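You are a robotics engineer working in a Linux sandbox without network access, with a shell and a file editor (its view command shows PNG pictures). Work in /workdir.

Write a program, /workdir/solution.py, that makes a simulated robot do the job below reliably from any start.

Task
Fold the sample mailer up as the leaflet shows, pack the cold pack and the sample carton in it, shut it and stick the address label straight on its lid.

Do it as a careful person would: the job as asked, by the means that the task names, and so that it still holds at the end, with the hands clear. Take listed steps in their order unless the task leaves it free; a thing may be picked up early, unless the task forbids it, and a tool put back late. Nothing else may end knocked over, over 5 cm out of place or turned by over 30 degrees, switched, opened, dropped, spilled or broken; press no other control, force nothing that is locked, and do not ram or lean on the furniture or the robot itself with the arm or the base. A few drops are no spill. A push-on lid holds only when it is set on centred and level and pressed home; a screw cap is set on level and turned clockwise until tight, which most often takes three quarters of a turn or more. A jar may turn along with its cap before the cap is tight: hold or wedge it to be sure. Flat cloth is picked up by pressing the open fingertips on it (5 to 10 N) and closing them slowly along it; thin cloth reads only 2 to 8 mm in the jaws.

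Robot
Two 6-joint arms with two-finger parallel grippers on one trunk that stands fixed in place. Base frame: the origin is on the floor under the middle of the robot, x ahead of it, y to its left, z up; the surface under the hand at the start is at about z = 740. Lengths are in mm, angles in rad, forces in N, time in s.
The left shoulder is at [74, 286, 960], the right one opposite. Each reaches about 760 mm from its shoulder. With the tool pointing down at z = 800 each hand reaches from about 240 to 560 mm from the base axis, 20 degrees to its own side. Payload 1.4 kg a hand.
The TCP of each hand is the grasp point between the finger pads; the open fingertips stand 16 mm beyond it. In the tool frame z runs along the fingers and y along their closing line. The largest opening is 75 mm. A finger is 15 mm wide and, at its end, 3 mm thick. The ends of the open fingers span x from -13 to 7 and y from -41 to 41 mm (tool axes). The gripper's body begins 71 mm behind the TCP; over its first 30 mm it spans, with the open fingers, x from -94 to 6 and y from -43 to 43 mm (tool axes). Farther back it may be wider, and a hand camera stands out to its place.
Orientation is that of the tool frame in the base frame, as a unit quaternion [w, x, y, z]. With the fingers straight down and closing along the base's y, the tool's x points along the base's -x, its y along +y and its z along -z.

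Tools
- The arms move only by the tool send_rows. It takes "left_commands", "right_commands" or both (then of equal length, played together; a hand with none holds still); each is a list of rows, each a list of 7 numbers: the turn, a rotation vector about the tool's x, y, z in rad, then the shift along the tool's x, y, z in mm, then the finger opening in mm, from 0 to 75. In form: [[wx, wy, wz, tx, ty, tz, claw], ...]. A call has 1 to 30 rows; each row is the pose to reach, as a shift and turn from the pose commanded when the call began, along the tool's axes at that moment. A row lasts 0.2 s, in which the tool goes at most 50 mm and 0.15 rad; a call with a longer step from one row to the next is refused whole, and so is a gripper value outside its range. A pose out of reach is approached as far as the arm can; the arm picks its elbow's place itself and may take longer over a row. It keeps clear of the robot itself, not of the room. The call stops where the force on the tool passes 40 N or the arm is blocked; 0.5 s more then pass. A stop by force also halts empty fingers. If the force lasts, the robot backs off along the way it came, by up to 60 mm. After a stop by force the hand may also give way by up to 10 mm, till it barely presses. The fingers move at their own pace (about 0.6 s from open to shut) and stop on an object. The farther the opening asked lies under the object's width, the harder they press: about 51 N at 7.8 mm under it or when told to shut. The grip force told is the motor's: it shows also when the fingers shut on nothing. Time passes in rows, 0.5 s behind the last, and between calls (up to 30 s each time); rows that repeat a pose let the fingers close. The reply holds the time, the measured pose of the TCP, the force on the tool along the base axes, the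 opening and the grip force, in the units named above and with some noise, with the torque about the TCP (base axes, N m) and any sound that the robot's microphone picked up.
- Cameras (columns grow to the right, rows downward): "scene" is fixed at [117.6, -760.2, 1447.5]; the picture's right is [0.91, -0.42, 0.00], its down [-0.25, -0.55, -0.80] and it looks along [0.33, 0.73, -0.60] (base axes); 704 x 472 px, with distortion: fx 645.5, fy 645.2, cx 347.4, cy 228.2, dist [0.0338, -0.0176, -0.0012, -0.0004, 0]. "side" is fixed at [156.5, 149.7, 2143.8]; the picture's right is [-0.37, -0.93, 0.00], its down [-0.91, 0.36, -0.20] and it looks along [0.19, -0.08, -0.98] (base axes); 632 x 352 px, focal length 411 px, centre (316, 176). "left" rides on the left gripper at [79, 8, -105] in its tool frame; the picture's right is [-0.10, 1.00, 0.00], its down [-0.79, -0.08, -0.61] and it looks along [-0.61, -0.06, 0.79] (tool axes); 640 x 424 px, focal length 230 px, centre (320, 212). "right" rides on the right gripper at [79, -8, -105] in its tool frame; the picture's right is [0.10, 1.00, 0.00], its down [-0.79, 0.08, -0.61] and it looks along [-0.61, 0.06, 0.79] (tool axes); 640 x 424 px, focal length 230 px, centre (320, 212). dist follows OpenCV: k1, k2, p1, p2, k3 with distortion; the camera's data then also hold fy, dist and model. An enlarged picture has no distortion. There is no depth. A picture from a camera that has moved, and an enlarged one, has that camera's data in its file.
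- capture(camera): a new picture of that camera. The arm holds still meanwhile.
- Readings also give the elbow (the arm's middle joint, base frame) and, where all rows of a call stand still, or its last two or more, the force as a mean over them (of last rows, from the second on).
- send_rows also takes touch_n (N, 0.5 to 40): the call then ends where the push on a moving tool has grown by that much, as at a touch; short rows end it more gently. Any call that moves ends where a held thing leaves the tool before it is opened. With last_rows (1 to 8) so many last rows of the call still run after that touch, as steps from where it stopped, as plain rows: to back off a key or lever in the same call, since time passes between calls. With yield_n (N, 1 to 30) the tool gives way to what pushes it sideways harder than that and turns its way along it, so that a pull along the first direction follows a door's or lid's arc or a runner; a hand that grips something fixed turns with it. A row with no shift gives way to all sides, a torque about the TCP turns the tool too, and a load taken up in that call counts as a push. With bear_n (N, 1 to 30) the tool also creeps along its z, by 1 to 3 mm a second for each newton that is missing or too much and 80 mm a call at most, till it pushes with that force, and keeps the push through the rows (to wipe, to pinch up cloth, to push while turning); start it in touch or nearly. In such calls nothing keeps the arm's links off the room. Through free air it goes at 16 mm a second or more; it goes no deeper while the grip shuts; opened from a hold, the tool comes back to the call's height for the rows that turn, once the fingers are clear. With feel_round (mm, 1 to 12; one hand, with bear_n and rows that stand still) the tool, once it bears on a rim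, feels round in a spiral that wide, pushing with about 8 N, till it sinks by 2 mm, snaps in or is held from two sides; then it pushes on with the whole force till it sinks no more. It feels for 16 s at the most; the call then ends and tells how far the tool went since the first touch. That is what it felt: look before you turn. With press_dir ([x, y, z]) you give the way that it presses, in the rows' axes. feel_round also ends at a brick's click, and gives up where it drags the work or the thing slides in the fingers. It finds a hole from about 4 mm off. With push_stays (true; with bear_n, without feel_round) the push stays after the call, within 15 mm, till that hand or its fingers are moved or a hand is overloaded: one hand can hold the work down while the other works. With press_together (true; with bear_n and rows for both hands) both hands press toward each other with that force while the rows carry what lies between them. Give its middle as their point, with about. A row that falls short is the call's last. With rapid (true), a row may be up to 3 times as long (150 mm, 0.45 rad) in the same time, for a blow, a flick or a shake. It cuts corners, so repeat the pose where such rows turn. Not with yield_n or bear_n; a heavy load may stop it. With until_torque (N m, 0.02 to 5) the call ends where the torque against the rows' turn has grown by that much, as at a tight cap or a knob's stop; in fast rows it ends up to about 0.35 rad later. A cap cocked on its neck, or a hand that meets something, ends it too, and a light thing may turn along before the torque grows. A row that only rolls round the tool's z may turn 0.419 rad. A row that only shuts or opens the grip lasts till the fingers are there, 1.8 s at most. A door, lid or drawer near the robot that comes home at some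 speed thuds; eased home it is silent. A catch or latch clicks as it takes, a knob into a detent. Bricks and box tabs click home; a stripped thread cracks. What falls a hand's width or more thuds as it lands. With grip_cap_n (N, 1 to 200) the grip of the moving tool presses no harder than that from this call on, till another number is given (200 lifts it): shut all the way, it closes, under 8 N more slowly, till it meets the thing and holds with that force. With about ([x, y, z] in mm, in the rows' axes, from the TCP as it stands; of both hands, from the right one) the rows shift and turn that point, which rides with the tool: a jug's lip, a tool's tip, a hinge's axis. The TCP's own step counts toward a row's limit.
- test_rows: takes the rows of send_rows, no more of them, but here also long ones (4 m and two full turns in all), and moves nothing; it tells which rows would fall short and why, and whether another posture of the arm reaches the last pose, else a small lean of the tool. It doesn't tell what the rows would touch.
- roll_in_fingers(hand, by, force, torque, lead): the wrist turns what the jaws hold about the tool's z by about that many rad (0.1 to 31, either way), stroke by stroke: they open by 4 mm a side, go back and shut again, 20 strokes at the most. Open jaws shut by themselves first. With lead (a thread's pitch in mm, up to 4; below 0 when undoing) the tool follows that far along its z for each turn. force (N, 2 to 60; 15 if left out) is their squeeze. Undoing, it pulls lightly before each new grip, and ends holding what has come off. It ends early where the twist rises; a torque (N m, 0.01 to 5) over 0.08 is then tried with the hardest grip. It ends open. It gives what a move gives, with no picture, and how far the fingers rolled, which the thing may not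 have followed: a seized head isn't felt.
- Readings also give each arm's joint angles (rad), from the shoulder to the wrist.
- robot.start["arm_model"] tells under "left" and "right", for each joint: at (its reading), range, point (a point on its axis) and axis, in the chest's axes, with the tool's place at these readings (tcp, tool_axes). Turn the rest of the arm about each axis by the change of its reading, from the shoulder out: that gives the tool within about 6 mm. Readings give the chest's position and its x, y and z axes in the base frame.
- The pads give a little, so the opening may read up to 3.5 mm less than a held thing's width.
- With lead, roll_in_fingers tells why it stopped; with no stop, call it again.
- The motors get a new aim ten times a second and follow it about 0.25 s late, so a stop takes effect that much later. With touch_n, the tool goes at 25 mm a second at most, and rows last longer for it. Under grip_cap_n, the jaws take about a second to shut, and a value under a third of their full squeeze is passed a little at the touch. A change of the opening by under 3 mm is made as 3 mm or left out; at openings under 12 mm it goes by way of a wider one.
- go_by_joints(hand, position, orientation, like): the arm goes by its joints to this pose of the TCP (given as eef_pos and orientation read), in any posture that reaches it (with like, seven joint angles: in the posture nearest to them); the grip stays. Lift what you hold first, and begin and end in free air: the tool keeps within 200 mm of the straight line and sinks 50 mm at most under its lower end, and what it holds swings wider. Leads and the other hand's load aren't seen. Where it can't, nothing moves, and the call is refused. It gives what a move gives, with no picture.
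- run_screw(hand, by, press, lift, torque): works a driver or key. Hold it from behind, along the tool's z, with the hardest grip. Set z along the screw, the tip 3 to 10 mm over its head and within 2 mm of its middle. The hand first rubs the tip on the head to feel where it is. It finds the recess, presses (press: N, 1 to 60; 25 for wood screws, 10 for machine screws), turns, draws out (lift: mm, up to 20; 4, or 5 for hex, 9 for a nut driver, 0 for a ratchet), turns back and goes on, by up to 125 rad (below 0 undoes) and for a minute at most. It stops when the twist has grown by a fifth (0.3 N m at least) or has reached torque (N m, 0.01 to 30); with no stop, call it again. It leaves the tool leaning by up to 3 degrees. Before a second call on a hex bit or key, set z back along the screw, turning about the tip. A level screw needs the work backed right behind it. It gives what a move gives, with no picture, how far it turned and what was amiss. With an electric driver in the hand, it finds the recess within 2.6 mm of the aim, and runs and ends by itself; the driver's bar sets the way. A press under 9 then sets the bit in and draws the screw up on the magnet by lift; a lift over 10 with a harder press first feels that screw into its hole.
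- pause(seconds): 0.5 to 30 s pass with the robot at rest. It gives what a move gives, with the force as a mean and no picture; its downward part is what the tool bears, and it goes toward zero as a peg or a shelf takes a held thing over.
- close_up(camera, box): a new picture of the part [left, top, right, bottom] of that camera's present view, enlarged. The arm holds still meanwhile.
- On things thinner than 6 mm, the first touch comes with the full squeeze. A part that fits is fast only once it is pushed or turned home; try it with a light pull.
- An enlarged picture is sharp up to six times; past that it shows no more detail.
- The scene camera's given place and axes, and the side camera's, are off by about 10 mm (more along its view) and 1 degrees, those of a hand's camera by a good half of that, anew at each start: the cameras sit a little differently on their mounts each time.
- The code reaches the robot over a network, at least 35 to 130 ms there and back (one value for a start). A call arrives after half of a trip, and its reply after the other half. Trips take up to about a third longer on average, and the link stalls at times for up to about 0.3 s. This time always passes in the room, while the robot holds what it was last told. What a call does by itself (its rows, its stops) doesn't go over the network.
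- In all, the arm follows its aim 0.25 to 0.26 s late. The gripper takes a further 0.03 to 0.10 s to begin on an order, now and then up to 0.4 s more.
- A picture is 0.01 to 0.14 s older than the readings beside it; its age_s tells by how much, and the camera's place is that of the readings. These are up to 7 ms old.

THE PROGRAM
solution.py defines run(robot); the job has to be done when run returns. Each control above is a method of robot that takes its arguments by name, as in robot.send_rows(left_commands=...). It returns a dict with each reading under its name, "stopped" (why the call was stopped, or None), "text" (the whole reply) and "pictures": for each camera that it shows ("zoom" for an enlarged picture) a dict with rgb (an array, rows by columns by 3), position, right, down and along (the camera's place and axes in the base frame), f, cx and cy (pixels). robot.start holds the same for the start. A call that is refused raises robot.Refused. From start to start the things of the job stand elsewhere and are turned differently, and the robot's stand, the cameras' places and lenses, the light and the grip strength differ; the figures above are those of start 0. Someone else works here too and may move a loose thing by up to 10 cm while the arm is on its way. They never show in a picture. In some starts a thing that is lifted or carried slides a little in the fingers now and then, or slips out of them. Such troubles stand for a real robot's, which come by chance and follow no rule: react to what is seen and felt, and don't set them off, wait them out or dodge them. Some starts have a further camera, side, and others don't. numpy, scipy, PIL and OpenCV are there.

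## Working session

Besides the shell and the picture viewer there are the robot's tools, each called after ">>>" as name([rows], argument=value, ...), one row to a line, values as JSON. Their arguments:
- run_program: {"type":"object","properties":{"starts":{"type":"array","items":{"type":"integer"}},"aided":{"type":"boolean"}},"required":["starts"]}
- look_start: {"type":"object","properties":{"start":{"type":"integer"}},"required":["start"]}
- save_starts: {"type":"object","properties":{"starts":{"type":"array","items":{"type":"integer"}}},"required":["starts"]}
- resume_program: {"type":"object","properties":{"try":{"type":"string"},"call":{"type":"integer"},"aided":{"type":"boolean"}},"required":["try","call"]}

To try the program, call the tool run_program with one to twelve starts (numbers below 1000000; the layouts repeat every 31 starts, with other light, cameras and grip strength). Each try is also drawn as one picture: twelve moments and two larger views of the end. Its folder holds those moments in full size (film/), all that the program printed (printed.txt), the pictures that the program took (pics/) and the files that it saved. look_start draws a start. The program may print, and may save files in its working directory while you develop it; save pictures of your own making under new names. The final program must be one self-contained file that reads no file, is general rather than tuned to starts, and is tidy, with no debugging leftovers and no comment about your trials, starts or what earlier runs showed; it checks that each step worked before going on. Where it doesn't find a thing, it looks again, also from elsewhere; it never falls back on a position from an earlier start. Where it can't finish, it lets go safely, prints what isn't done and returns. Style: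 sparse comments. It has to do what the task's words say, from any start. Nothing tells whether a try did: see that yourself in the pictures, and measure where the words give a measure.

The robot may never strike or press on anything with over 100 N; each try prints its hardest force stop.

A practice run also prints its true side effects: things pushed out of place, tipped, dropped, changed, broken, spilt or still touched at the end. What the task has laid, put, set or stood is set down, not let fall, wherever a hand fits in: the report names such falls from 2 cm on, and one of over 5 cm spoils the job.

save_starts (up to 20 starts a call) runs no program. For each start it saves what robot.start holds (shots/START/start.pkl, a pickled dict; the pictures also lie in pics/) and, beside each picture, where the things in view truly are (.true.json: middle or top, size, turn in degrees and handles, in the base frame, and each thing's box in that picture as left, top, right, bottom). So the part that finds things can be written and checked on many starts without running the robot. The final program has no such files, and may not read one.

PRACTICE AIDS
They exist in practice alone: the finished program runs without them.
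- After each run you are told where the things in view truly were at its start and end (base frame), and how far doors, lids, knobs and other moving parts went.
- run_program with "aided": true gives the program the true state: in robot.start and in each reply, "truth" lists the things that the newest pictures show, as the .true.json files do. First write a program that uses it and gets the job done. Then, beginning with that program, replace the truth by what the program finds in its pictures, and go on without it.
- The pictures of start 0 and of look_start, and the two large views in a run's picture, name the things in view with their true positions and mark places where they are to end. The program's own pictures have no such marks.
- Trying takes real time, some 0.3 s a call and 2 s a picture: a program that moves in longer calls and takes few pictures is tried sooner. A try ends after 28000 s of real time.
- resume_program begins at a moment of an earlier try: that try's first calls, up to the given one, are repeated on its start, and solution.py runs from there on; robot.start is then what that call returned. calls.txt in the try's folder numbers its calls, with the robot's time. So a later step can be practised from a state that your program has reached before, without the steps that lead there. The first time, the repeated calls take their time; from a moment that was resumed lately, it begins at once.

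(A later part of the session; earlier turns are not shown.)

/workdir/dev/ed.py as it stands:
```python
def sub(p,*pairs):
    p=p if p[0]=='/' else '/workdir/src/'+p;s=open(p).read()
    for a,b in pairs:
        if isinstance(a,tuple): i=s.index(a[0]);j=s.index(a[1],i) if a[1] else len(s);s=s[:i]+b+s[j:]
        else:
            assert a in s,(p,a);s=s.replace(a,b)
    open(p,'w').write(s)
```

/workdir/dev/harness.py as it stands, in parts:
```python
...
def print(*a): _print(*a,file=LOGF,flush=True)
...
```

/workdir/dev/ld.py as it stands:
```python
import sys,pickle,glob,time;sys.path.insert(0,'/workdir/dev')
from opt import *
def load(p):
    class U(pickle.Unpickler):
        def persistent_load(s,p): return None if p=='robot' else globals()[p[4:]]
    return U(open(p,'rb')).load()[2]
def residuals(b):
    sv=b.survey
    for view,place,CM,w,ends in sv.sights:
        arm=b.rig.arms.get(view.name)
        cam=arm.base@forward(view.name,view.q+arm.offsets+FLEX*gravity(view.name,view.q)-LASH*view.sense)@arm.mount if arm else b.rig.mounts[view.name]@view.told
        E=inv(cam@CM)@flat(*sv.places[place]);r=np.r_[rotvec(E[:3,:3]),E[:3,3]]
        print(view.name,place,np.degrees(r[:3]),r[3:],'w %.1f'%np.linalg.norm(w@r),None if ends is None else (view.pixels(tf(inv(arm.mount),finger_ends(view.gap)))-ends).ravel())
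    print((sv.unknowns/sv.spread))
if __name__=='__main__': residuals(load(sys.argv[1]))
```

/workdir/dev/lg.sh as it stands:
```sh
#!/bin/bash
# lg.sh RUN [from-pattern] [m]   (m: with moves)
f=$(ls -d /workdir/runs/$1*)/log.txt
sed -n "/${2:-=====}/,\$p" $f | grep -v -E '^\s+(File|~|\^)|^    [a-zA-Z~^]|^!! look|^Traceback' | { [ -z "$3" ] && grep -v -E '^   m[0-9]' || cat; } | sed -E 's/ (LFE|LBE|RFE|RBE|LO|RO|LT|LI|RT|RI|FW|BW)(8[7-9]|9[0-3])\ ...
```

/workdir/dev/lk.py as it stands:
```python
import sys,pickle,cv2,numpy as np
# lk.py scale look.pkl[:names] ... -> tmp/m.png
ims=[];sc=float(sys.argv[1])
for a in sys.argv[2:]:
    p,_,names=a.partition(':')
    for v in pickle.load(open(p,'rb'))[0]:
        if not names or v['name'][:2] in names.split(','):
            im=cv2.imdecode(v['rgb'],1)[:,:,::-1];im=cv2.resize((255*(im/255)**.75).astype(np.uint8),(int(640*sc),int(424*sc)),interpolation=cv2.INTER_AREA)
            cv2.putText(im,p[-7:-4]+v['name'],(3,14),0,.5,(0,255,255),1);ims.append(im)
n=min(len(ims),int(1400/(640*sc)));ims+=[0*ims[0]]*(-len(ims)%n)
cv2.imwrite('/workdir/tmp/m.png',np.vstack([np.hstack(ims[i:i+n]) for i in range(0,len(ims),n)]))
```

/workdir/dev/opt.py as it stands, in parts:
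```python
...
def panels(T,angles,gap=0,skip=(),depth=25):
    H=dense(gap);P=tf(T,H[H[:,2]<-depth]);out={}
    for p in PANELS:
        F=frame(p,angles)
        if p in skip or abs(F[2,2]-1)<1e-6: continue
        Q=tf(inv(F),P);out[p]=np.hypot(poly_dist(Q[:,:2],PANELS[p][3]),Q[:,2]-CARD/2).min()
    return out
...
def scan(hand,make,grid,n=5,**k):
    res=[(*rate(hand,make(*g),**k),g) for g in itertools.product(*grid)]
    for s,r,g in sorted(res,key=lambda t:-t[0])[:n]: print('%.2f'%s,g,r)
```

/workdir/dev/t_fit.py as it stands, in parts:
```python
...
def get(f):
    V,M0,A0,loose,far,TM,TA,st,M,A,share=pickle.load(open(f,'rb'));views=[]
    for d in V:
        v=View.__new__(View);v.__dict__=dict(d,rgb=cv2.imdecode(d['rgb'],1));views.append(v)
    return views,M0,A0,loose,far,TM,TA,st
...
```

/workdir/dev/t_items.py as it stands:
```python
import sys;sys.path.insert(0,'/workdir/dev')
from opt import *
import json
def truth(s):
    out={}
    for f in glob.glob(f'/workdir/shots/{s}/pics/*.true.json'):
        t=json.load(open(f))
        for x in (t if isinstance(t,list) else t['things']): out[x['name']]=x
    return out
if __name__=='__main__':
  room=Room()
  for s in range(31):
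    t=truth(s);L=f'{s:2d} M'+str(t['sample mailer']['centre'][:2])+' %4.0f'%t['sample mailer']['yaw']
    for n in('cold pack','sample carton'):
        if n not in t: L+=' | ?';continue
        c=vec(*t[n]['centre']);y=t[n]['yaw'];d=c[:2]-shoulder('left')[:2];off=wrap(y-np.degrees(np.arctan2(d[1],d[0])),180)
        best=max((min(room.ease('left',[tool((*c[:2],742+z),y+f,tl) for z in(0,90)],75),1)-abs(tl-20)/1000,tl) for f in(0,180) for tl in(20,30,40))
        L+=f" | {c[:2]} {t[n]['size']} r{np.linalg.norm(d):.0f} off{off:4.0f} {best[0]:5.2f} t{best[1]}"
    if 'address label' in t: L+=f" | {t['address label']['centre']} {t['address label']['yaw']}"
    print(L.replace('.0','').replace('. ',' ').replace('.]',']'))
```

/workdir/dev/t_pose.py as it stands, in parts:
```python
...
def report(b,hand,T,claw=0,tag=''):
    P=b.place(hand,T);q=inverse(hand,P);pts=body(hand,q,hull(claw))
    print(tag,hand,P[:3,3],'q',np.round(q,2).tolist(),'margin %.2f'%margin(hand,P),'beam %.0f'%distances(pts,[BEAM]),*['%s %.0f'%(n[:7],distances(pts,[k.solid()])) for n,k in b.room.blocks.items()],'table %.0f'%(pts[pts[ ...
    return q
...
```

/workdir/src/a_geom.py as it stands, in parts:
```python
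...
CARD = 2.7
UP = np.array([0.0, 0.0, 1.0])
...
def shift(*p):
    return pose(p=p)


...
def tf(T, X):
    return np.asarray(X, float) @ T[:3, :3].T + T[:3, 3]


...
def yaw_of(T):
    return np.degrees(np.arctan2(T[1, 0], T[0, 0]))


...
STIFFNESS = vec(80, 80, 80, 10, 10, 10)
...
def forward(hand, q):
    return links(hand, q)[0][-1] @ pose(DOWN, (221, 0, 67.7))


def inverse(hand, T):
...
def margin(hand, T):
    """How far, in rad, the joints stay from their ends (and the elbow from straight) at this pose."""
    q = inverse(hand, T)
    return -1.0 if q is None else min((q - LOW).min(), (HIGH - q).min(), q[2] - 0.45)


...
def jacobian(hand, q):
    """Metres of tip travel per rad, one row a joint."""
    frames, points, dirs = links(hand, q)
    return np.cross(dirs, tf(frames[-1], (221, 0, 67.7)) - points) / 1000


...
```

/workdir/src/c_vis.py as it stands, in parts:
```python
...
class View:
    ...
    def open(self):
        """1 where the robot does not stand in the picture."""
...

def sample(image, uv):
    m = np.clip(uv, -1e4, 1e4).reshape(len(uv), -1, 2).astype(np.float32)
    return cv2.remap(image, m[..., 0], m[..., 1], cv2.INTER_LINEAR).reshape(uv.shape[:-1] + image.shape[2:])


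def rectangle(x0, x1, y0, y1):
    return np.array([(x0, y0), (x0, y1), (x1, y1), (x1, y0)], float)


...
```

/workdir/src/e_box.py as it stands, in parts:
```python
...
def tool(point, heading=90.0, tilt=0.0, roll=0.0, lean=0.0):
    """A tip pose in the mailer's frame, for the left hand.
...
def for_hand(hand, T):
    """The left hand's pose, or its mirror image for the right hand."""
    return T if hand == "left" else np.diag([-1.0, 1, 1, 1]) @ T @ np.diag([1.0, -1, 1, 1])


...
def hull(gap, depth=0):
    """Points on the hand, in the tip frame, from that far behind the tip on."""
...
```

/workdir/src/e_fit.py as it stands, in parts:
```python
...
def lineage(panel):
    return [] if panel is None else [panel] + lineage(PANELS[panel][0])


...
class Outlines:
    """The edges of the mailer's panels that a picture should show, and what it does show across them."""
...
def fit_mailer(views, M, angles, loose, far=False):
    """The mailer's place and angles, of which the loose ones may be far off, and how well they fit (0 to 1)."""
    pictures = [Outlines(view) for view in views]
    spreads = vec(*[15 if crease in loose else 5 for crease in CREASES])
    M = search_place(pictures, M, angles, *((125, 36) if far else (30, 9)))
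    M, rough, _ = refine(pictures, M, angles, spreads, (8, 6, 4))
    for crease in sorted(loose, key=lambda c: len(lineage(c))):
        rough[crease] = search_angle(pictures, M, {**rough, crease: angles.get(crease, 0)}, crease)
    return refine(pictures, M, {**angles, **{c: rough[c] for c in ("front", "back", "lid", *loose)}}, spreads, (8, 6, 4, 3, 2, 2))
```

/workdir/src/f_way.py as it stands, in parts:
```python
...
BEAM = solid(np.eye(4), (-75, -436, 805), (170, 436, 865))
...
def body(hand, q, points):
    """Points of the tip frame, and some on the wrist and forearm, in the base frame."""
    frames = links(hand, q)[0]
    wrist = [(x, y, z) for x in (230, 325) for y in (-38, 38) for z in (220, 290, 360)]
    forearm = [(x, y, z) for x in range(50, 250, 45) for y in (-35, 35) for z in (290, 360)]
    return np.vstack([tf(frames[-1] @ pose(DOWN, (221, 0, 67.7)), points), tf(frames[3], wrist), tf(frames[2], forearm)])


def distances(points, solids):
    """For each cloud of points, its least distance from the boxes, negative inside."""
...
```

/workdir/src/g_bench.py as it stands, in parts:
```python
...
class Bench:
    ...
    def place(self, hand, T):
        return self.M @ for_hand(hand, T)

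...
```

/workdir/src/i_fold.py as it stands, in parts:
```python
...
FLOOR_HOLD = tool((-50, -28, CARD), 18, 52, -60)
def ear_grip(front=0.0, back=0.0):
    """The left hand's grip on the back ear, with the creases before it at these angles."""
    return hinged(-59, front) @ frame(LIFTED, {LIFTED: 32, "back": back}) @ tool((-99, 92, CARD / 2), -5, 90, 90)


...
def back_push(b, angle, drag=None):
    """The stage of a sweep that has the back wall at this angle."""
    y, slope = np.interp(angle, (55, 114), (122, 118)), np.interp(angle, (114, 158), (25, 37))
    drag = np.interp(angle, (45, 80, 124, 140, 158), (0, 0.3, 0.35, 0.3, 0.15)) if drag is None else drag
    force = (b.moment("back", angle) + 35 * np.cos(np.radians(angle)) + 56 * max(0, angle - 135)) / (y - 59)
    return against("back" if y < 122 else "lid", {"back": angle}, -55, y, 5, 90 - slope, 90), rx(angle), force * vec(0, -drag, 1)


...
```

```bash
cd /workdir; cat dev/t_choose.py dev/t_pose.py dev/opt.py; for s in 12 8; do echo "#### $s"; dev/lg.sh 083_start$s | cut -c1-150 | grep -v "sight\|push_blank\|locate_blank\|) true \[" | head -42; done
```

```text
import sys,time;sys.path.insert(0,'/workdir/dev')
from t_items import *
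import pickle
for s in map(int,sys.argv[1:]):
    st=pickle.load(open(f'/workdir/shots/{s}/start.pkl','rb'));t=truth(s);b=Bench(type('R',(),{'start':st}))
    V=list(b.rig.lenses.values());a,L=find_leaflet(V);b.room.blocks['leaflet']=Block(L@shift(150,0,0),(150,240),260);b.room.edge=find_table_edge(V)[1]
    for n in THINGS: note(b,n,flat(*t[n]['centre'][:2],t[n]['yaw']))
    m=t['sample mailer'];b.M=flat(*m['centre'][:2],m['yaw']);t0=time.time();choose_sites(b);o=f'{s:2d} %.0fs '%(time.time()-t0)
    for M,(poses,ml) in zip(b.sites,Rehearsal([raise_walls, fold_ears, roll_sides, fold_flaps, shut_lid]).stages):
        mg=min(margin(h,M@T) for h,T,c in poses);P=np.vstack([body(h,inverse(h,M@T),hull(c)) for h,T,c in poses if inverse(h,M@T) is not None]+[tf(M,ml)])
        o+='|%.0f %3.0f %4.0f m%.2f b%2.0f f%2.0f l%2.0f'%(*M[:2,3],yaw_of(M),mg,*[min(99,distances(P,[x])) for x in(BEAM,b.room.blocks['feeder'].solid(),b.room.blocks['leaflet'].solid())])
    for n in 2*sorted(GOODS,key=lambda g:-b.things[g][1,3]):
        if not well_placed(b,n):
            mv=free_spot(b,n);p=b.things[n][:2,3];note(b,n,mv@b.things[n]);o+=f' {n[:2]}{p.round().astype(int)}>{b.things[n][:2,3].round().astype(int)}'+('' if well_placed(b,n) else '!')
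    print(o,flush=True)
import sys;sys.path.insert(0,'/workdir/dev')
from ld import *
def report(b,hand,T,claw=0,tag=''):
    P=b.place(hand,T);q=inverse(hand,P);pts=body(hand,q,hull(claw))
    print(tag,hand,P[:3,3],'q',np.round(q,2).tolist(),'margin %.2f'%margin(hand,P),'beam %.0f'%distances(pts,[BEAM]),*['%s %.0f'%(n[:7],distances(pts,[k.solid()])) for n,k in b.room.blocks.items()],'table %.0f'%(pts[pts[:,2].argsort()][40:,2].min()-TABLE))
    return q
def arms(b,L,R):
    A={h:Arm(h) for h in HANDS}
    for h,(T,c) in zip(HANDS,(L,R)): A[h].q=inverse(h,b.place(h,T));A[h].gap=c
    return [round(distances(body(h,A[h].q,hull(round(A[h].gap))),A[other(h)].solids()).item()) for h in HANDS]
if __name__=='__main__':
    for s in (27,8,0,12,20,16):
        b=load(glob.glob(f'runs/0{79 if s==16 else 83}_start{s}/ck_3.pkl')[0]);print('start',s,b.M[:2,3],yaw_of(b.M))
        H=tool((-20,-88,CARD),30,32,-30);report(b,'right',H,tag='front hold');print(' arms',arms(b,(ear_grip(),0),(H,0)))
        report(b,'right',FLOOR_HOLD,tag='floor hold');print(' arms',arms(b,(ear_grip(),0),(FLOOR_HOLD,0)),arms(b,(ear_grip(back=44),0),(FLOOR_HOLD,0)))
import glob,itertools,numpy as np
exec(''.join(open(f).read() for f in sorted(glob.glob('/workdir/src/?_*.py'))))
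np.set_printoptions(precision=1,suppress=True,linewidth=200)
BALL=np.vstack([np.eye(3),-np.eye(3),[(a,b,c) for a in(-1,1) for b in(-1,1) for c in(-1,1)]]);BALL=BALL/np.linalg.norm(BALL,axis=1)[:,None]
PLACES=((380,0),(405,0),(380,80),(405,80))
def cloud(h,q,claw,depth=45):
    H=hull(claw);pts=links(h,q)[1]
    return np.vstack([tf(forward(h,q),H[H[:,2]<-depth])]+[p+38*BALL for p in(pts[3],pts[4],.7*pts[3]+.3*pts[2])])
def poly_dist(Q,poly):
    A=poly;B=np.roll(poly,-1,0);d=B-A;t=np.clip(((Q[:,None]-A)*d).sum(-1)/(d*d).sum(-1),0,1)
    dist=np.linalg.norm(Q[:,None]-A-t[...,None]*d,axis=-1).min(1)
    cr=((A[:,1]>Q[:,None,1])!=(B[:,1]>Q[:,None,1]))&(Q[:,None,0]<d[:,0]*(Q[:,None,1]-A[:,1])/(d[:,1]+1e-12)+A[:,0])
    return np.where(cr.sum(1)%2,0,dist)
def dense(gap):
    P=[(x,s*(gap/2+t),-d) for d in range(0,88,6) for s in(-1,1) for t in(0,3+.2*d) for x in np.linspace(7,-13-.75*max(0,d-25),2+d//12)]
    P+=[(x,y,z) for x in np.linspace(-94,6,11) for y in np.linspace(-48,48,9) for z in(-87,-102,-117) if z==-87 or abs(y)==48 or x in(-94,6)]
    H=hull(gap);return np.vstack([P,H[H[:,2]<-118],H[-8:]])
def panels(T,angles,gap=0,skip=(),depth=25):
    H=dense(gap);P=tf(T,H[H[:,2]<-depth]);out={}
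    for p in PANELS:
        F=frame(p,angles)
        if p in skip or abs(F[2,2]-1)<1e-6: continue
        Q=tf(inv(F),P);out[p]=np.hypot(poly_dist(Q[:,:2],PANELS[p][3]),Q[:,2]-CARD/2).min()
    return out
def rate(hand,T,force=(0,0,0),states=(),gap=0,others=(),skip=(),places=PLACES,depth=25):
    """T, force in left-hand coordinates; others: poses of the other hand in its left-hand coordinates"""
    W=for_hand(hand,T);F=np.array(force)*(SIDE[hand],1,1);r=dict(joint=9,beam=999,hands=999)
    for x,y in places:
        M=flat(x,y,-90);q=inverse(hand,M@W)
        if q is None: return -9,{}
        c=q+jacobian(hand,q)@(M[:3,:3]@F)/STIFFNESS
        r['joint']=min(r['joint'],margin(hand,M@W),margin(hand,forward(hand,c))+.05)
        if r['joint']<0: return -9,{}
        P=np.vstack([cloud(hand,q,gap),cloud(hand,c,gap)])
        r['beam']=min(r['beam'],np.hypot(np.maximum(P[:,0]-165,0),np.maximum(abs(P[:,2]-835)-25,0)).min())
    for O in others:
        o=other(hand);qo=inverse(o,M@for_hand(o,O))
        if qo is not None: r['hands']=min(r['hands'],np.linalg.norm(cloud(hand,q,gap,20)[::2,None]-cloud(o,qo,0,20)[None,::2],axis=2).min())
    H=dense(gap);r['table']=tf(W,H[H[:,2]<-60])[:,2].min();r['panel']=999
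    for a in states:
        d=panels(W,a,gap,skip,depth)
        if d and min(d.values())<r['panel']: r['panel']=min(d.values());r['which']=min(d,key=d.get)
    return min(r['joint']/.25,r['beam']/25,r['hands']/60,(r['table']+2)/14,r['panel']/18),{k:(v if isinstance(v,str) else round(float(v),2 if k=='joint' else 0)) for k,v in r.items()}
def scan(hand,make,grid,n=5,**k):
    res=[(*rate(hand,make(*g),**k),g) for g in itertools.product(*grid)]
    for s,r,g in sorted(res,key=lambda t:-t[0])[:n]: print('%.2f'%s,g,r)
#### 12
===== 0 finding the things
> find_mailer 2
calibrated True (410 111 -119.4) vs true (-0.8 -2.0 -0.0)
leaflet (770 -40 9.0) edge (282 270 0.0)
CK 1 call 47 pics 23
===== 1 choosing where to work
sites (390 -20 -90.0) (400 -20 -90.0) (420 180 -90.0) (390 60 -90.0) (390 60 -90.0) (390 160 -80.0)
CK 2 call 47 pics 23
===== 2 laying the blank out
> place_blank 47
> slide 47 cold pack
 cold pack by [-63. 121.5] now (599 359 -48.7)
calibrated True (395 -12 -91.5) vs true (-1.2 -1.6 0.3)
CK 3 call 136 pics 47
===== 3 raising the front and back walls
 look 144 raise_walls share 0.71 moved (-0.2 -0.0 -0.2) err (-0.2 -0.0 -0.1) |
> take_ear 144
> lift_ear 144
 look 153 lift_ear share 0.72 moved (-0.3 0.1 -0.1) err (-0.5 0.0 -0.2) | LBE5 | off LBE+6
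> crease_front 156
 look 171 crease_front share 0.86 moved (3.5 0.1 -0.9) err (-1.1 1.1 -0.3) | FW35 LBE32
> lever_back 171
 look 182 lever_back share 0.72 moved (0.3 0.5 -0.1) err (0.0 1.4 -0.5) | FW35 BW15 LBE17
> raise_back 182
 look 199 release_back share 0.83 moved (3.3 4.1 -3.2) err (0.8 0.5 -0.4) | LBE7 RW-17
> push_away 199
> crease_back 199
!! stop in crease_back<raise_walls stopped in row 6 (right hand): the arm was blocked (hand on something 
!! failed hold_right gaps 59.7 0.0 FW34 BW68 LBE8 LO-2 LT2 LI4 RFE2 RO2 RW-15
 look 216 crease_back share 0.82 moved (-0.3 0.8 -0.1) err (0.5 1.1 -0.5) | BW65 RW-17
!! miss crease_back something is in the left hand's way
> crease_back 216
 look 238 release_back share 0.82 moved (-0.0 -0.5 0.2) err (0.4 0.7 -0.3) | LBE-15 RBE-17 RW-17 | off LBE+23
> take_front 238
 look 248 raise_walls share 0.55 moved (11.6 9.1 -0.3) err (-2.4 0.3 -0.3) | BW80 LBE-15 RW-17 | off LBE+23 LID+12
CK 4 call 248 pics 79
===== 4 folding the ears in
 look 256 move_on share 0.55 moved (13.9 4.8 -1.3) err (-0.7 1.3 -0.6) | BW74 LBE-15 RW-17 | off LBE+22 LID+28
 look 263 move_on share 0.51 moved (9.0 4.6 -0.1) err (-0.2 1.3 -0.3) | BW74 LBE-15 RW-17 | off LBE+21 LID+28
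cv2.error: OpenCV(4.12.0) /io/opencv/modules/imgproc/src/imgwarp.cpp:1713: error: (-215:Assertion failed) dst.cols < SHRT_MAX && dst.rows < SHRT_MAX &


#### 8
===== 0 finding the things
> find_mailer 2
calibrated True (447 18 -155.1) vs true (4.2 -1.4 -0.1)
leaflet (658 -124 -9.0) edge (178 -2 -1.5)
CK 1 call 48 pics 23
===== 1 choosing where to work
sites (360 -60 -90.0) (400 -60 -90.0) (390 80 -90.0) (390 60 -90.0) (360 80 -90.0) (360 80 -80.0)
CK 2 call 48 pics 23
===== 2 laying the blank out
> place_blank 48
> slide 48 sample carton
 sample carton by [26.2 36. ] now (398 436 -18.4)
> slide 53 cold pack
 cold pack by [207.6 116. ] now (542 357 -18.9)
calibrated True (349 -53 -92.6) vs true (-0.0 -2.9 0.1)
CK 3 call 146 pics 48
===== 3 raising the front and back walls
 look 154 raise_walls share 0.75 moved (0.3 -0.1 -0.2) err (0.3 -0.0 -0.3) |
> take_ear 154
> lift_ear 154
 look 163 lift_ear share 0.76 moved (-0.1 0.1 -0.0) err (0.2 0.1 -0.3) | LBE7
> crease_front 166
 look 181 crease_front share 0.84 moved (1.3 -0.5 -0.7) err (-0.2 0.5 -0.4) | FW36 LBE31
> lever_back 181
 [184] lever_back ["right hand out of reach, approached as far as the arm can: row 5 (row 5: the arm would meet the robot's body; short by 18.0 mm and
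!! failed hold_right gaps 2.1 0.0 FW34 LBE33 LO2
 [185] lever_back ["right hand out of reach, approached as far as the arm can: row 1 (row 1: the arm would meet the robot's body; short by 30.0 mm and
 [189] lever_back ["right hand out of reach, approached as far as the arm can: row 5 (row 5: the arm would meet the robot's body; short by 13.0 mm and
!! failed hold_right gaps 2.1 0.0 FW34 LBE33 LO2
 [190] lever_back ["right hand out of reach, approached as far as the arm can: row 1 (row 1: the arm would meet the robot's body; short by 29.0 mm and
 [194] lever_back ["right hand out of reach, approached as far as the arm can: row 5 (row 5: the arm would meet the robot's body; short by 10.0 mm and
!! failed hold_right gaps 2.1 0.0 FW34 LBE33 LO2
<run_path>.Trouble: the mailer could not be held down

ENDED in 3 raising the front and back walls: Trouble('the mailer could not be held down')
```

```bash
cd /workdir; python dev/lk.py 0.54 runs/083_start12/look256.pkl runs/083_start12/look248.pkl; cat dev/t_fit.py
```

```text
import sys,pickle,glob,time;sys.path.insert(0,'/workdir/dev')
from opt import *
def short(c): return {'front':'FW','back':'BW','lid':'LID','tuck':'TK'}.get(c) or ''.join(w[0].upper() for w in c.split())
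def get(f):
    V,M0,A0,loose,far,TM,TA,st,M,A,share=pickle.load(open(f,'rb'));views=[]
    for d in V:
        v=View.__new__(View);v.__dict__=dict(d,rgb=cv2.imdecode(d['rgb'],1));views.append(v)
    return views,M0,A0,loose,far,TM,TA,st
def draw(views,M,A,out,TM=None,TA=None):
    ims=[]
    for v in views:
        im=(255*(v.rgb[:,:,::-1]/255.)**.7).astype(np.uint8).copy();p=Outlines(v);X,N,panel,outer=p.expect(frames_of(M,A))
        if len(X):
            off,clear=p.find(X,N,outer,2)
            for u,o,c in zip(v.project(X),outer,clear): cv2.circle(im,tuple(np.round(u).astype(int).tolist()),2,((0,255,0) if o else (255,255,0)) if c>.2 else ((0,0,255) if o else (255,0,255)),-1)
        ims.append(cv2.resize(im,(560,372),interpolation=cv2.INTER_AREA))
    ims+=[0*ims[0]]*(len(ims)%2);cv2.imwrite(out,np.vstack([np.hstack(ims[i:i+2]) for i in range(0,len(ims),2)]))
def one(f,noside=False,show=False):
    views,M0,A0,loose,far,TM,TA,st=get(f)
    if noside: views=[v for v in views if v.name!='side']
    M,A,share=fit_mailer(views,M0,A0,loose,far);D=inv(TM)@M if TM is not None else np.eye(4)
    bad={c:A[c]-TA[c] for c in TA if abs(A[c]-TA[c])>(4 if c in loose or c in('front','back','lid') else 12)}
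    if show: draw(views,M,A,'/workdir/tmp/m.png')
    return share,bool(bad) or np.linalg.norm(D[:2,3])>3 or abs(yaw_of(D))>1.5,'%s %s%s %.2f (%.1f %.1f %.1f) '%(f[5:8]+'/'+f[-7:-4],st.split('<')[0],' noside'*noside,share,*D[:2,3],yaw_of(D))+' '.join(f'{short(c)}{TA[c]:.0f}{d:+.0f}(from{A0[c]:.0f})' for c,d in bad.items())
if __name__=='__main__':
    a=sys.argv[1:];F=[x for x in a if x.endswith('.pkl')]
    if 'show' in a: print(one(F[0],'noside' in a,True)[2]);sys.exit()
    from multiprocessing import Pool
    cv2.setNumThreads(1)
    with Pool(2) as p: R=p.starmap(one,[(f,n) for f in F for n in((False,True) if 'both' in a else ('noside' in a,))])
    for s,bad,t in R:
        if bad or s<.55 or 'all' in a: print(t)
    print(len(R),'looks, bad',sum(r[1] for r in R),'share min %.2f median %.2f'%(min(r[0] for r in R),np.median([r[0] for r in R])))
```

View /workdir/tmp/m.png

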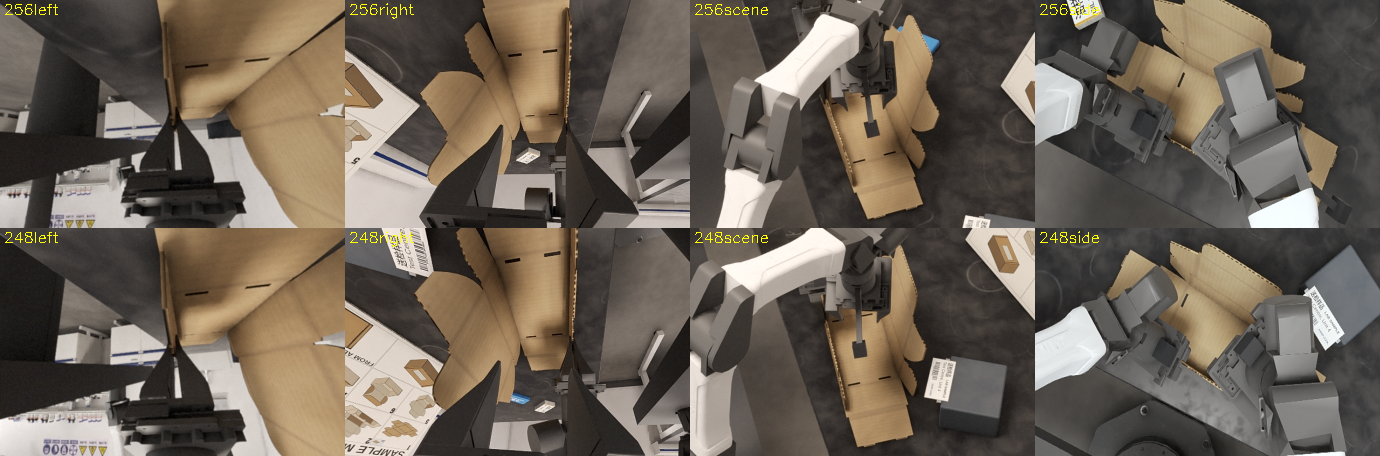

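```bash
cd /workdir; python dev/t_fit.py runs/083_start12/look248.pkl show; python - <<'E'
import pickle
for n in (238,248,256):
    V,M0,A0,loose,far,TM,TA,st,M,A,share=pickle.load(open(f'runs/083_start12/look{n}.pkl','rb'))
    print(n,loose,{k:(round(A0[k]),round(A[k]),round(TA.get(k,-99))) for k in A if max(abs(A[k]-TA.get(k,0)),abs(A0[k]-TA.get(k,0)))>4})
E
```

```text
083/248 raise_walls 0.55 (-2.4 0.3 -0.3) LBE-15+23(from8) LID0+12(from-1)
238 ('back', 'lid') {'front': (33, 34, -99), 'back': (83, 87, -99), 'left back ear': (8, 8, -15), 'right back ear': (-1, -15, -17)}
248 ('front',) {'back': (87, 82, 80), 'lid': (-1, 13, 0), 'left back ear': (8, 8, -15), 'right back ear': (-15, -17, -99)}
256 () {'back': (82, 75, 74), 'lid': (13, 27, -1), 'left back ear': (8, 7, -15), 'right back ear': (-17, -16, -99)}
```

View /workdir/tmp/m.png

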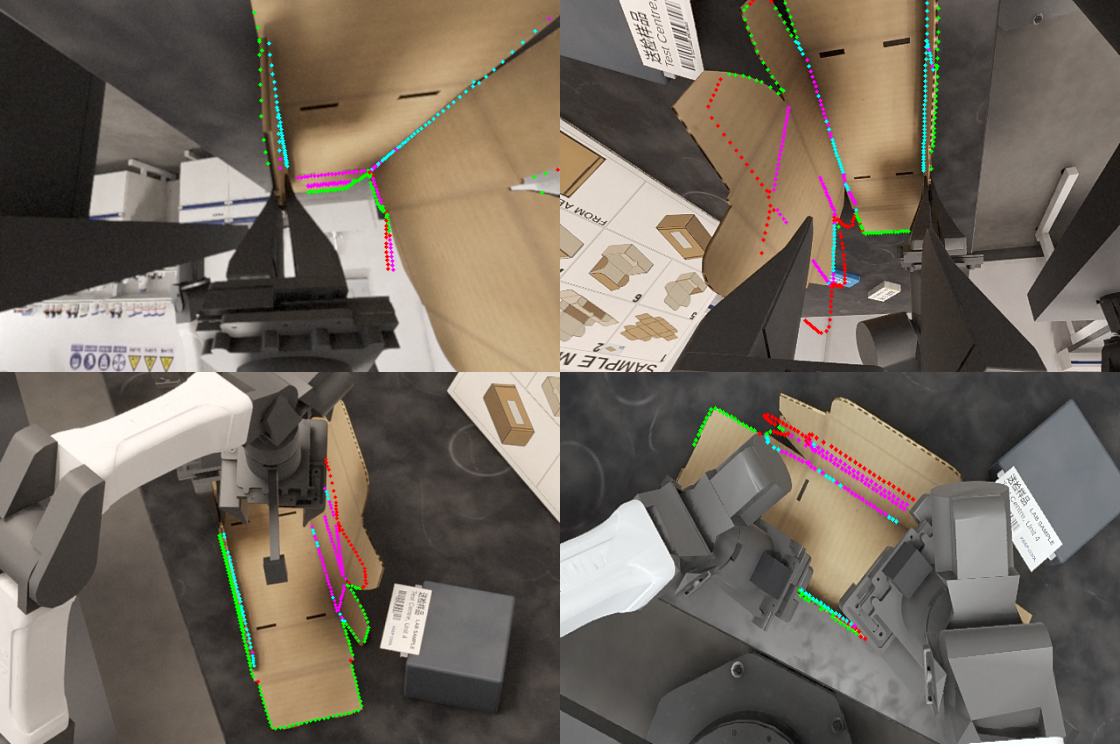

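```bash
cd /workdir; cat > tmp/s1.py <<'E'
import sys;sys.path.insert(0,'/workdir/dev')
from t_pose import *
b=load('runs/083_start8/ck_3.pkl')
def cmd(b,hand,T,f):
    P=b.place(hand,T);q=inverse(hand,P);c=q+jacobian(hand,q)@(-f*UP)/STIFFNESS
    return [round(distances(body(hand,x,hull(0)),[BEAM]).item()) for x in(q,c)],(forward(hand,c)-P)[:3,3]
print(cmd(b,'right',FLOOR_HOLD,20),cmd(b,'right',tool((-20,-88,CARD),30,32,-30),12))
for end in (112,118):
  print(end)
  states=[{'front':36,'back':k} for k in (90,end+3)]
  others=[ear_grip(),ear_grip(back=44),back_push(b,end)[0]]
  scan('right',lambda x,y,h,t,r:tool((x,y,CARD),h,t,r),[(-50,-70),(-25,-15),(0,10,20),(30,40,50),(-90,-60,-30,0,90)],n=6,force=(0,0,-18),states=states,others=others,places=((345,-60),(345,60),(420,0)))
E
python tmp/s1.py
```

```text
([13, -4], array([-93.1, -64.6, -70.2])) ([5, -17], array([-37.3, -42.1, -26.9]))
112
0.66 (-50, -25, 20, 40, -30) {'joint': 0.38, 'beam': 20.0, 'hands': 127.0, 'table': 27.0, 'panel': 12.0, 'which': 'tuck'}
0.66 (-70, -25, 20, 40, -30) {'joint': 0.35, 'beam': 21.0, 'hands': 143.0, 'table': 27.0, 'panel': 12.0, 'which': 'tuck'}
0.29 (-50, -25, 10, 50, -30) {'joint': 0.36, 'beam': 19.0, 'hands': 150.0, 'table': 2.0, 'panel': 11.0, 'which': 'right wing'}
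0.29 (-50, -25, 20, 50, -30) {'joint': 0.27, 'beam': 13.0, 'hands': 150.0, 'table': 2.0, 'panel': 10.0, 'which': 'right front ear'}
0.29 (-50, -15, 20, 50, -30) {'joint': 0.31, 'beam': 22.0, 'hands': 146.0, 'table': 2.0, 'panel': 12.0, 'which': 'tuck'}
0.29 (-70, -25, 10, 50, -30) {'joint': 0.35, 'beam': 19.0, 'hands': 166.0, 'table': 2.0, 'panel': 13.0, 'which': 'right wing'}
118
0.19 (-70, -25, 20, 50, -30) {'joint': 0.25, 'beam': 13.0, 'hands': 164.0, 'table': 2.0, 'panel': 3.0, 'which': 'lid'}
0.15 (-50, -15, 20, 50, -60) {'joint': 0.24, 'beam': 4.0, 'hands': 154.0, 'table': 23.0, 'panel': 4.0, 'which': 'right wing'}
0.14 (-70, -15, 10, 50, -30) {'joint': 0.4, 'beam': 29.0, 'hands': 161.0, 'table': 2.0, 'panel': 3.0, 'which': 'right wing'}
0.11 (-50, -15, 20, 50, 90) {'joint': 0.52, 'beam': 13.0, 'hands': 153.0, 'table': 22.0, 'panel': 2.0, 'which': 'right wing'}
0.11 (-70, -15, 20, 50, 90) {'joint': 0.53, 'beam': 13.0, 'hands': 171.0, 'table': 22.0, 'panel': 2.0, 'which': 'right wing'}
0.10 (-50, -25, 20, 50, -30) {'joint': 0.27, 'beam': 13.0, 'hands': 148.0, 'table': 2.0, 'panel': 2.0, 'which': 'tuck'}
```

```bash
cd /workdir; cat > tmp/s1.py <<'E'
import sys;sys.path.insert(0,'/workdir/dev')
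from t_pose import *
b=load('runs/083_start0/ck_3.pkl')
for rest in (50,60,70):
  for d in (14,8,0,-20):
    T=back_push(b,rest-d)[0]
    A={'front':36,'back':rest-min(d,0),'left back ear':8}
    print(rest,d,T[:3,3],[(k,round(v)) for k,v in panels(T,A,depth=10).items() if v<25],[(k,round(v)) for k,v in panels(shift(-40,0,0)@T,A,depth=10).items() if v<25],'cam',tf(T,(79,0,-121)),'margin %.2f'%margin('left',b.M@T))
E
python tmp/s1.py; sed -n '189,204p' runs/083_start0/calls.txt | tr '\n' ';'; ls runs/083_start0/*.pkl | tr '\n' ' '
```

```text
50 14 [-55.  123.8  19.4] [('back', 15), ('lid', 16), ('left back ear', 16), ('left wing', 0)] [('left back ear', 23), ('left wing', 24)] cam [-157.4   35.5   70.5] margin 0.51
50 8 [-55.  121.1  26.5] [('back', 12), ('lid', 10), ('left back ear', 14), ('left wing', 0)] [('left back ear', 19), ('left wing', 19)] cam [-157.4   32.9   77.7] margin 0.51
50 0 [-55.  116.1  35.7] [('back', 7), ('lid', 1), ('left back ear', 9), ('left wing', 0)] [('back', 19), ('left back ear', 13), ('left wing', 11)] cam [-157.4   27.8   86.8] margin 0.51
50 -20 [-55.   91.5  55.5] [('back', 1), ('lid', 0), ('left back ear', 3), ('left wing', 0)] [('back', 18), ('lid', 25), ('left back ear', 7), ('left wing', 6)] cam [-157.4    3.2  106.6] margin 0.52
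60 14 [-55.  118.8  31.2] [('back', 19), ('lid', 17), ('left back ear', 20), ('left wing', 0)] [('left wing', 22)] cam [-157.4   30.6   82.3] margin 0.51
60 8 [-55.  114.6  37.9] [('back', 14), ('lid', 10), ('left back ear', 16), ('left wing', 1)] [('back', 25), ('left back ear', 21), ('left wing', 17)] cam [-157.4   26.3   89. ] margin 0.51
60 0 [-55.  100.7  49.6] [('back', 1), ('lid', 0), ('left back ear', 2), ('left wing', 0)] [('back', 17), ('lid', 25), ('left back ear', 7), ('left wing', 7)] cam [-157.4   12.5  100.8] margin 0.51
60 -20 [-55.   80.6  59.8] [('back', 1), ('lid', 0), ('left back ear', 4), ('left wing', 0)] [('back', 18), ('left back ear', 6), ('left wing', 5)] cam [-157.4   -7.6  110.9] margin 0.52
70 14 [-55.  104.1  46.9] [('back', 14), ('lid', 11), ('left back ear', 15), ('left wing', 0)] [('back', 23), ('left back ear', 19), ('left wing', 16)] cam [-157.4   15.8   98. ] margin 0.51
70 8 [-55.   99.   50.9] [('back', 9), ('lid', 5), ('left back ear', 10), ('left wing', 0)] [('back', 20), ('left back ear', 14), ('left wing', 11)] cam [-157.4   10.7  102.1] margin 0.51
70 0 [-55.   91.5  55.5] [('back', 1), ('lid', 0), ('left back ear', 3), ('left wing', 0)] [('back', 18), ('lid', 25), ('left back ear', 7), ('left wing', 6)] cam [-157.4    3.2  106.6] margin 0.52
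70 -20 [-55.   69.2  62. ] [('back', 1), ('lid', 1), ('left back ear', 5), ('left wing', 0)] [('back', 18), ('left back ear', 5), ('left wing', 5)] cam [-157.4  -19.1  113.1] margin 0.52
189 421.5 s close_up;190 429.2 s send_rows;191 433.6 s send_rows;192 435.2 s send_rows;193 437.0 s send_rows;194 440.7 s send_rows;195 443.6 s send_rows;196 445.8 s send_rows;197 450.6 s send_rows;198 450.6 s close_up;199 450.7 s close_up;200 450.8 s close_up;201 450.9 s close_up;202 453.1 s send_rows;203 459.2 s send_rows;204 460.2 s send_rows;runs/083_start0/ck_1.pkl runs/083_start0/ck_2.pkl runs/083_start0/ck_3.pkl runs/083_start0/ck_4.pkl runs/083_start0/look134.pkl runs/083_start0/look143.pkl runs/083_start0/look161.pkl runs/083_start0/look172.pkl runs/083_start0/look189.pkl runs/083_start0/look201.pkl runs/083_start0/look214.pkl runs/083_start0/look236.pkl runs/083_start0/look246.pkl runs/083_start0/look253.pkl runs/083_start0/look265.pkl runs/083_start0/look277.pkl runs/083_start0/look285.pkl runs/083_start0/look300.pkl runs/083_start0/look306.pkl runs/083_start0/look318.pkl runs/083_start0/look326.pkl runs/083_start0/look334.pkl runs/083_start0/look342.pkl 
```

```bash
cd /workdir; cat > tmp/s1.py <<'E'
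import sys;sys.path.insert(0,'/workdir/dev')
from t_pose import *
b=load('runs/083_start12/ck_3.pkl');print({k:(v.place[:2,3],yaw_of(v.place),v.half,v.height) for k,v in b.room.blocks.items()})
V,M0,A0,loose,far,TM,TA,st,M,A,share=pickle.load(open('runs/083_start12/look199.pkl','rb'));b.M=M;print(M[:2,3],yaw_of(M))
for roll in (90,-90,0):
  for tilt in (10,0):
    T=tool((-184,0,CARD),0,tilt,roll);report(b,'right',T,tag=str((roll,tilt)));print(panels(for_hand('right',T),A))
E
python tmp/s1.py; sed -n '199,206p' runs/083_start12/calls.txt | tr '\n' ';'; grep -n "stop" runs/083_start12/printed.txt | cut -c1-300; ls runs/083_start12/film runs/083_start12/pics | head -30 | tr '\n' ' '
```

```text
{'feeder': (array([ 562.8, -237.3]), np.float64(-122.79953384399413), array([60., 59.]), 76), 'leaflet': (array([918.2, -16.5]), np.float64(9.0), array([150., 240.]), 260), 'cold pack': (array([601.3, 355.4]), np.float64(-48.81407165527343), array([50., 27.]), 18), 'sample carton': (array([509.1, 472.4]), np.float64(-133.1912612915039), array([48., 26.]), 19.0)}
[399.8 -18.5] -95.97789679147175
(90, 10) right [ 380.7 -201.5  742.7] q [0.17, 0.65, 1.92, 0.52, 1.4, 0.28] margin 1.01 beam 112 feeder 14 leaflet 310 cold pa 501 sample  599 table 34
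{'front': np.float64(112.25927258693409), 'back': np.float64(75.0861433897111), 'lid': np.float64(73.88621114025271), 'tuck': np.float64(98.15775741707678), 'left front ear': np.float64(260.5817411639752), 'left back ear': np.float64(240.07591796874271), 'left outer': np.float64(258.28618661999496), 'left top': np.float64(318.5529204888474), 'left inner': np.float64(324.92957308829415), 'left wing': np.float64(228.5526464776332), 'right front ear': np.float64(74.01063649213204), 'right back ear': np.float64(53.3461590702852), 'right outer': np.float64(42.23328024454362), 'right top': np.float64(37.78954021637513), 'right inner': np.float64(26.118639698974306), 'right wing': np.float64(29.929827704314604)}
(90, 0) right [ 380.7 -201.5  742.7] q [0.25, 0.68, 1.85, 0.61, 1.57, 0.36] margin 0.92 beam 114 feeder 20 leaflet 304 cold pa 484 sample  582 table 35
{'front': np.float64(107.49191830086576), 'back': np.float64(57.868066692443406), 'lid': np.float64(58.00008957493732), 'tuck': np.float64(84.32767013620621), 'left front ear': np.float64(243.7698629729866), 'left back ear': np.float64(223.34970298414737), 'left outer': np.float64(240.98000435720803), 'left top': np.float64(301.33384642728976), 'left inner': np.float64(307.7230187630669), 'left wing': np.float64(212.70002442571732), 'right front ear': np.float64(70.85686946512328), 'right back ear': np.float64(39.998271420881686), 'right outer': np.float64(37.89009910157268), 'right top': np.float64(33.94280849109939), 'right inner': np.float64(28.297293357983563), 'right wing': np.float64(19.027988980163038)}
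(-90, 10) right [ 380.7 -201.5  742.7] q [0.26, 0.43, 2.32, 0.33, 1.41, -2.78] margin -0.72 beam 110 feeder 33 leaflet 318 cold pa 523 sample  600 table 34
{'front': np.float64(90.67519476138676), 'back': np.float64(107.01668760463245), 'lid': np.float64(105.53657898254411), 'tuck': np.float64(121.58476510888977), 'left front ear': np.float64(245.15039147595297), 'left back ear': np.float64(251.57551080223755), 'left outer': np.float64(258.28618661999496), 'left top': np.float64(318.5529204888474), 'left inner': np.float64(324.92957308829415), 'left wing': np.float64(243.62774787725354), 'right front ear': np.float64(66.55037871351526), 'right back ear': np.float64(72.11042796566545), 'right outer': np.float64(42.23328024454362), 'right top': np.float64(37.78954021637513), 'right inner': np.float64(26.118639698974306), 'right wing': np.float64(57.621983017405036)}
(-90, 0) right [ 380.7 -201.5  742.7] q [0.36, 0.46, 2.24, 0.43, 1.57, -2.68] margin -0.62 beam 112 feeder 41 leaflet 313 cold pa 507 sample  584 table 35
{'front': np.float64(74.82359772498518), 'back': np.float64(94.1324294103706), 'lid': np.float64(86.31300351152449), 'tuck': np.float64(99.44846181111146), 'left front ear': np.float64(228.11121177667258), 'left back ear': np.float64(235.66688581550673), 'left outer': np.float64(240.98000435720803), 'left top': np.float64(301.33384642728976), 'left inner': np.float64(307.7230187630669), 'left wing': np.float64(227.90011316243016), 'right front ear': np.float64(58.795517123724515), 'right back ear': np.float64(68.93900879113453), 'right outer': np.float64(37.89009910157268), 'right top': np.float64(33.94280849109939), 'right inner': np.float64(28.297293357983563), 'right wing': np.float64(40.16171416415487)}
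(0, 10) right [ 380.7 -201.5  742.7] q [0.33, 0.55, 2.06, 0.46, 1.41, -1.13] margin 0.93 beam 156 feeder 59 leaflet 339 cold pa 472 sample  559 table 37
{'front': np.float64(93.94866737052234), 'back': np.float64(59.77142228269034), 'lid': np.float64(56.17120496157242), 'tuck': np.float64(91.90136671942732), 'left front ear': np.float64(212.3739899629113), 'left back ear': np.float64(200.04577830784595), 'left outer': np.float64(220.461723726211), 'left top': np.float64(278.7171572931148), 'left inner': np.float64(284.91951113099304), 'left wing': np.float64(189.5156099590005), 'right front ear': np.float64(69.12082142612712), 'right back ear': np.float64(56.96354962032212), 'right outer': np.float64(38.52554373139633), 'right top': np.float64(35.07557547515616), 'right inner': np.float64(26.52830080613066), 'right wing': np.float64(54.380329556347455)}
(0, 0) right [ 380.7 -201.5  742.7] q [0.41, 0.62, 1.96, 0.56, 1.57, -1.05] margin 0.98 beam 158 feeder 66 leaflet 331 cold pa 453 sample  540 table 35
{'front': np.float64(79.40866831334252), 'back': np.float64(45.43120397982784), 'lid': np.float64(44.461873072914834), 'tuck': np.float64(91.56381926652847), 'left front ear': np.float64(192.1380925358073), 'left back ear': np.float64(181.01528094900686), 'left outer': np.float64(198.8993778270812), 'left top': np.float64(257.83977568451957), 'left inner': np.float64(264.1142227330382), 'left wing': np.float64(172.1096980334112), 'right front ear': np.float64(65.68363825535114), 'right back ear': np.float64(46.372192013475576), 'right outer': np.float64(33.608879252876626), 'right top': np.float64(30.819048419344288), 'right inner': np.float64(28.360798006098786), 'right wing': np.float64(44.78672676843585)}
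199 434.6 s close_up;200 441.8 s send_rows;201 446.5 s send_rows;202 448.0 s send_rows;203 450.3 s send_rows;204 452.4 s send_rows;205 453.2 s go_by_joints;206 454.2 s send_rows;2:[203] stop in crease_back<raise_walls stopped in row 6 (right hand): the arm was blocked (hand on something 
runs/083_start12/film: 00_0s.png 01_27s.png 02_56s.png 03_78s.png 04_102s.png 05_137s.png 06_186s.png 07_235s.png 08_298s.png 09_375s.png 10_471s.png 11_578s.png  runs/083_start12/pics: 000_left.json 000_left.png 000_right.json 000_right.png 000_scene.json 000_scene.png 000_side.json 000_side.png 003_zoom.json 003_zoom.png 004_zoom.json 004_zoom.png 007_left.json 007_left.png 010_left.json 
```

```bash
cd /workdir; python dev/t_fit.py runs/083_*/look*.pkl runs/08[12]_*/look*.pkl 2>&1 | grep -v "LBE-1[0-9]+2[0-9]([a-z0-9]*) *$" | cut -c1-150 | tail -22
cat > tmp/e1.py <<'E'
import sys;sys.path.insert(0,'/workdir/dev')
from ed import sub
sub('c_vis.py',(("def sample(image, uv):","def rectangle"),'''def sample(image, uv):
    points = np.clip(uv, -1e4, 1e4).reshape(-1, 2).astype(np.float32)
    grid = np.resize(points, (len(points) // 256 + 1, 256, 2))
    values = cv2.remap(image, grid, None, cv2.INTER_LINEAR)
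    return values.reshape(-1, *image.shape[2:])[:len(points)].reshape(uv.shape[:-1] + image.shape[2:])


'''))
sub('e_fit.py',('''    pictures = [Outlines(view) for view in views]
    spreads''','''    pictures = [Outlines(view) for view in views]
    if angles["back"] > 20 and angles["left outer"] < 45:
        loose = {"back", *loose}
    spreads'''),
('for c in ("front", "back", "lid", *loose)}}','for c in ("front", "back", *loose)}}'),
("sorted(loose, key=lambda c: len(lineage(c)))","sorted(loose, key=lambda c: (len(lineage(c)), c))"))
E
python tmp/e1.py; echo; python dev/t_fit.py runs/083_*/look*.pkl runs/08[12]_*/look*.pkl 2>&1 | grep -v "LBE-1[0-9]+2[0-9]([a-z0-9]*) *$" | cut -c1-150 | tail -22
```

```text
083/153 lift_ear 0.72 (-0.5 0.0 -0.2) LBE5+6(from13)
083/248 raise_walls 0.55 (-2.4 0.3 -0.3) LBE-15+23(from8) LID0+12(from-1)
083/256 move_on 0.55 (-0.7 1.3 -0.6) LBE-15+22(from8) LID-1+28(from13)
083/263 move_on 0.51 (-0.2 1.3 -0.3) LBE-15+21(from7) LID-1+28(from27)
083/187 lever_back 0.52 (0.8 0.9 0.1) 
083/235 release_back 0.76 (-0.2 -0.1 0.1) LBE-11+19(from10)
083/271 fold_ear 0.55 (-0.5 -0.2 0.4) 
083/319 move_on 0.72 (4.5 0.6 -0.1) 
083/331 fold_ear 0.74 (3.7 0.8 -0.2) 
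083/343 fold_ear 0.74 (3.7 0.4 0.0) 
083/389 roll_side 0.61 (0.5 -0.1 0.1) LI-1+97(from95) LT35+55(from89) LBE71+19(from91)
083/427 roll_side 0.63 (0.5 -0.3 0.0) LI-0+96(from95) LT36+55(from91)
083/208 lift_ear 0.67 (-0.7 0.1 0.2) LID0+6(from4) LBE6+6(from13)
081/531 shut_lid 0.90 (0.4 0.3 0.0) LW103-14(from90)
081/577 shut_lid 0.90 (0.3 0.0 -0.1) LW103-13(from90)
081/620 shut_lid 0.90 (0.2 0.3 -0.3) LW103-13(from90)
78 looks, bad 21 share min 0.51 median 0.77

083/153 lift_ear 0.73 (-0.5 0.0 -0.2) LBE5+6(from13)
083/263 move_on 0.66 (-1.2 1.3 -0.4) BW74-12(from75) LBE-15+20(from7) LID-1+18(from27)
083/187 lever_back 0.52 (0.8 0.9 0.1) 
083/235 release_back 0.76 (-0.2 -0.1 0.1) LBE-11+19(from10)
083/291 right_back 0.59 (-1.0 -0.2 0.5) RW-0-12(from-9)
083/319 move_on 0.72 (4.5 0.6 -0.1) 
083/331 fold_ear 0.73 (3.7 0.8 -0.2) 
083/343 fold_ear 0.74 (3.7 0.4 0.0) 
083/389 roll_side 0.61 (0.5 -0.1 0.1) LI-1+97(from95) LT35+55(from89) LBE71+19(from91)
083/427 roll_side 0.63 (0.5 -0.3 0.0) LI-0+96(from95) LT36+55(from91)
083/208 lift_ear 0.67 (-0.8 0.2 0.2) LID0+4(from4) LBE6+6(from13)
081/531 shut_lid 0.90 (0.4 0.3 0.0) LW103-14(from90)
081/577 shut_lid 0.90 (0.3 0.0 -0.1) LW103-13(from90)
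081/620 shut_lid 0.90 (0.2 0.3 -0.3) LW103-13(from90)
78 looks, bad 22 share min 0.52 median 0.77
```

```bash
cd /workdir; grep -n "def sample" -A6 src/c_vis.py; cat > tmp/s1.py <<'E'
import sys;sys.path.insert(0,'/workdir/dev')
from t_pose import *
b=load('runs/083_start12/ck_3.pkl')
V,M0,A0,loose,far,TM,TA,st,M,A,share=pickle.load(open('runs/083_start12/look199.pkl','rb'));b.M=M
for h,t,r in ((0,10,90),(50,14,40),(45,18,45),(30,14,50),(60,12,20)):
    T=tool((-184,0,CARD),h,t,r);report(b,'right',T,tag=str((h,t,r)));print('   ',[round(min(v for k,v in panels(for_hand('right',T),{'front':36,'back':a}).items())) for a in (50,70,90,110,130,145,158)])
E
python tmp/s1.py | cut -c1-150
```

```text
62:def sample(image, uv):
63-    points = np.clip(uv, -1e4, 1e4).reshape(-1, 2).astype(np.float32)
64-    grid = np.resize(points, (len(points) // 256 + 1, 256, 2))
65-    values = cv2.remap(image, grid, None, cv2.INTER_LINEAR)
66-    return values.reshape(-1, *image.shape[2:])[:len(points)].reshape(uv.shape[:-1] + image.shape[2:])
67-
68-
(0, 10, 90) right [ 380.7 -201.5  742.7] q [0.17, 0.65, 1.92, 0.52, 1.4, 0.28] margin 1.01 beam 112 feeder 14 leaflet 310 cold pa 501 sample  599 tabl
    [43, 23, 23, 23, 23, 41, 43]
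(50, 14, 40) right [ 380.7 -201.5  742.7] q [0.21, 0.52, 2.14, 0.25, 1.48, 0.32] margin 0.91 beam 89 feeder 38 leaflet 327 cold pa 507 sample  599 tab
    [64, 30, 21, 20, 19, 34, 44]
(45, 18, 45) right [ 380.7 -201.5  742.7] q [0.18, 0.49, 2.2, 0.17, 1.42, 0.3] margin 0.85 beam 84 feeder 40 leaflet 333 cold pa 515 sample  606 table
    [71, 38, 27, 26, 25, 37, 47]
(30, 14, 50) right [ 380.7 -201.5  742.7] q [0.19, 0.56, 2.08, 0.33, 1.4, 0.14] margin 0.98 beam 96 feeder 24 leaflet 329 cold pa 497 sample  591 tabl
    [63, 27, 13, 18, 24, 38, 43]
(60, 12, 20) right [ 380.7 -201.5  742.7] q [0.25, 0.53, 2.1, 0.3, 1.54, 0.19] margin 0.95 beam 90 feeder 34 leaflet 331 cold pa 488 sample  580 table
    [65, 30, 3, 9, 13, 26, 40]
```

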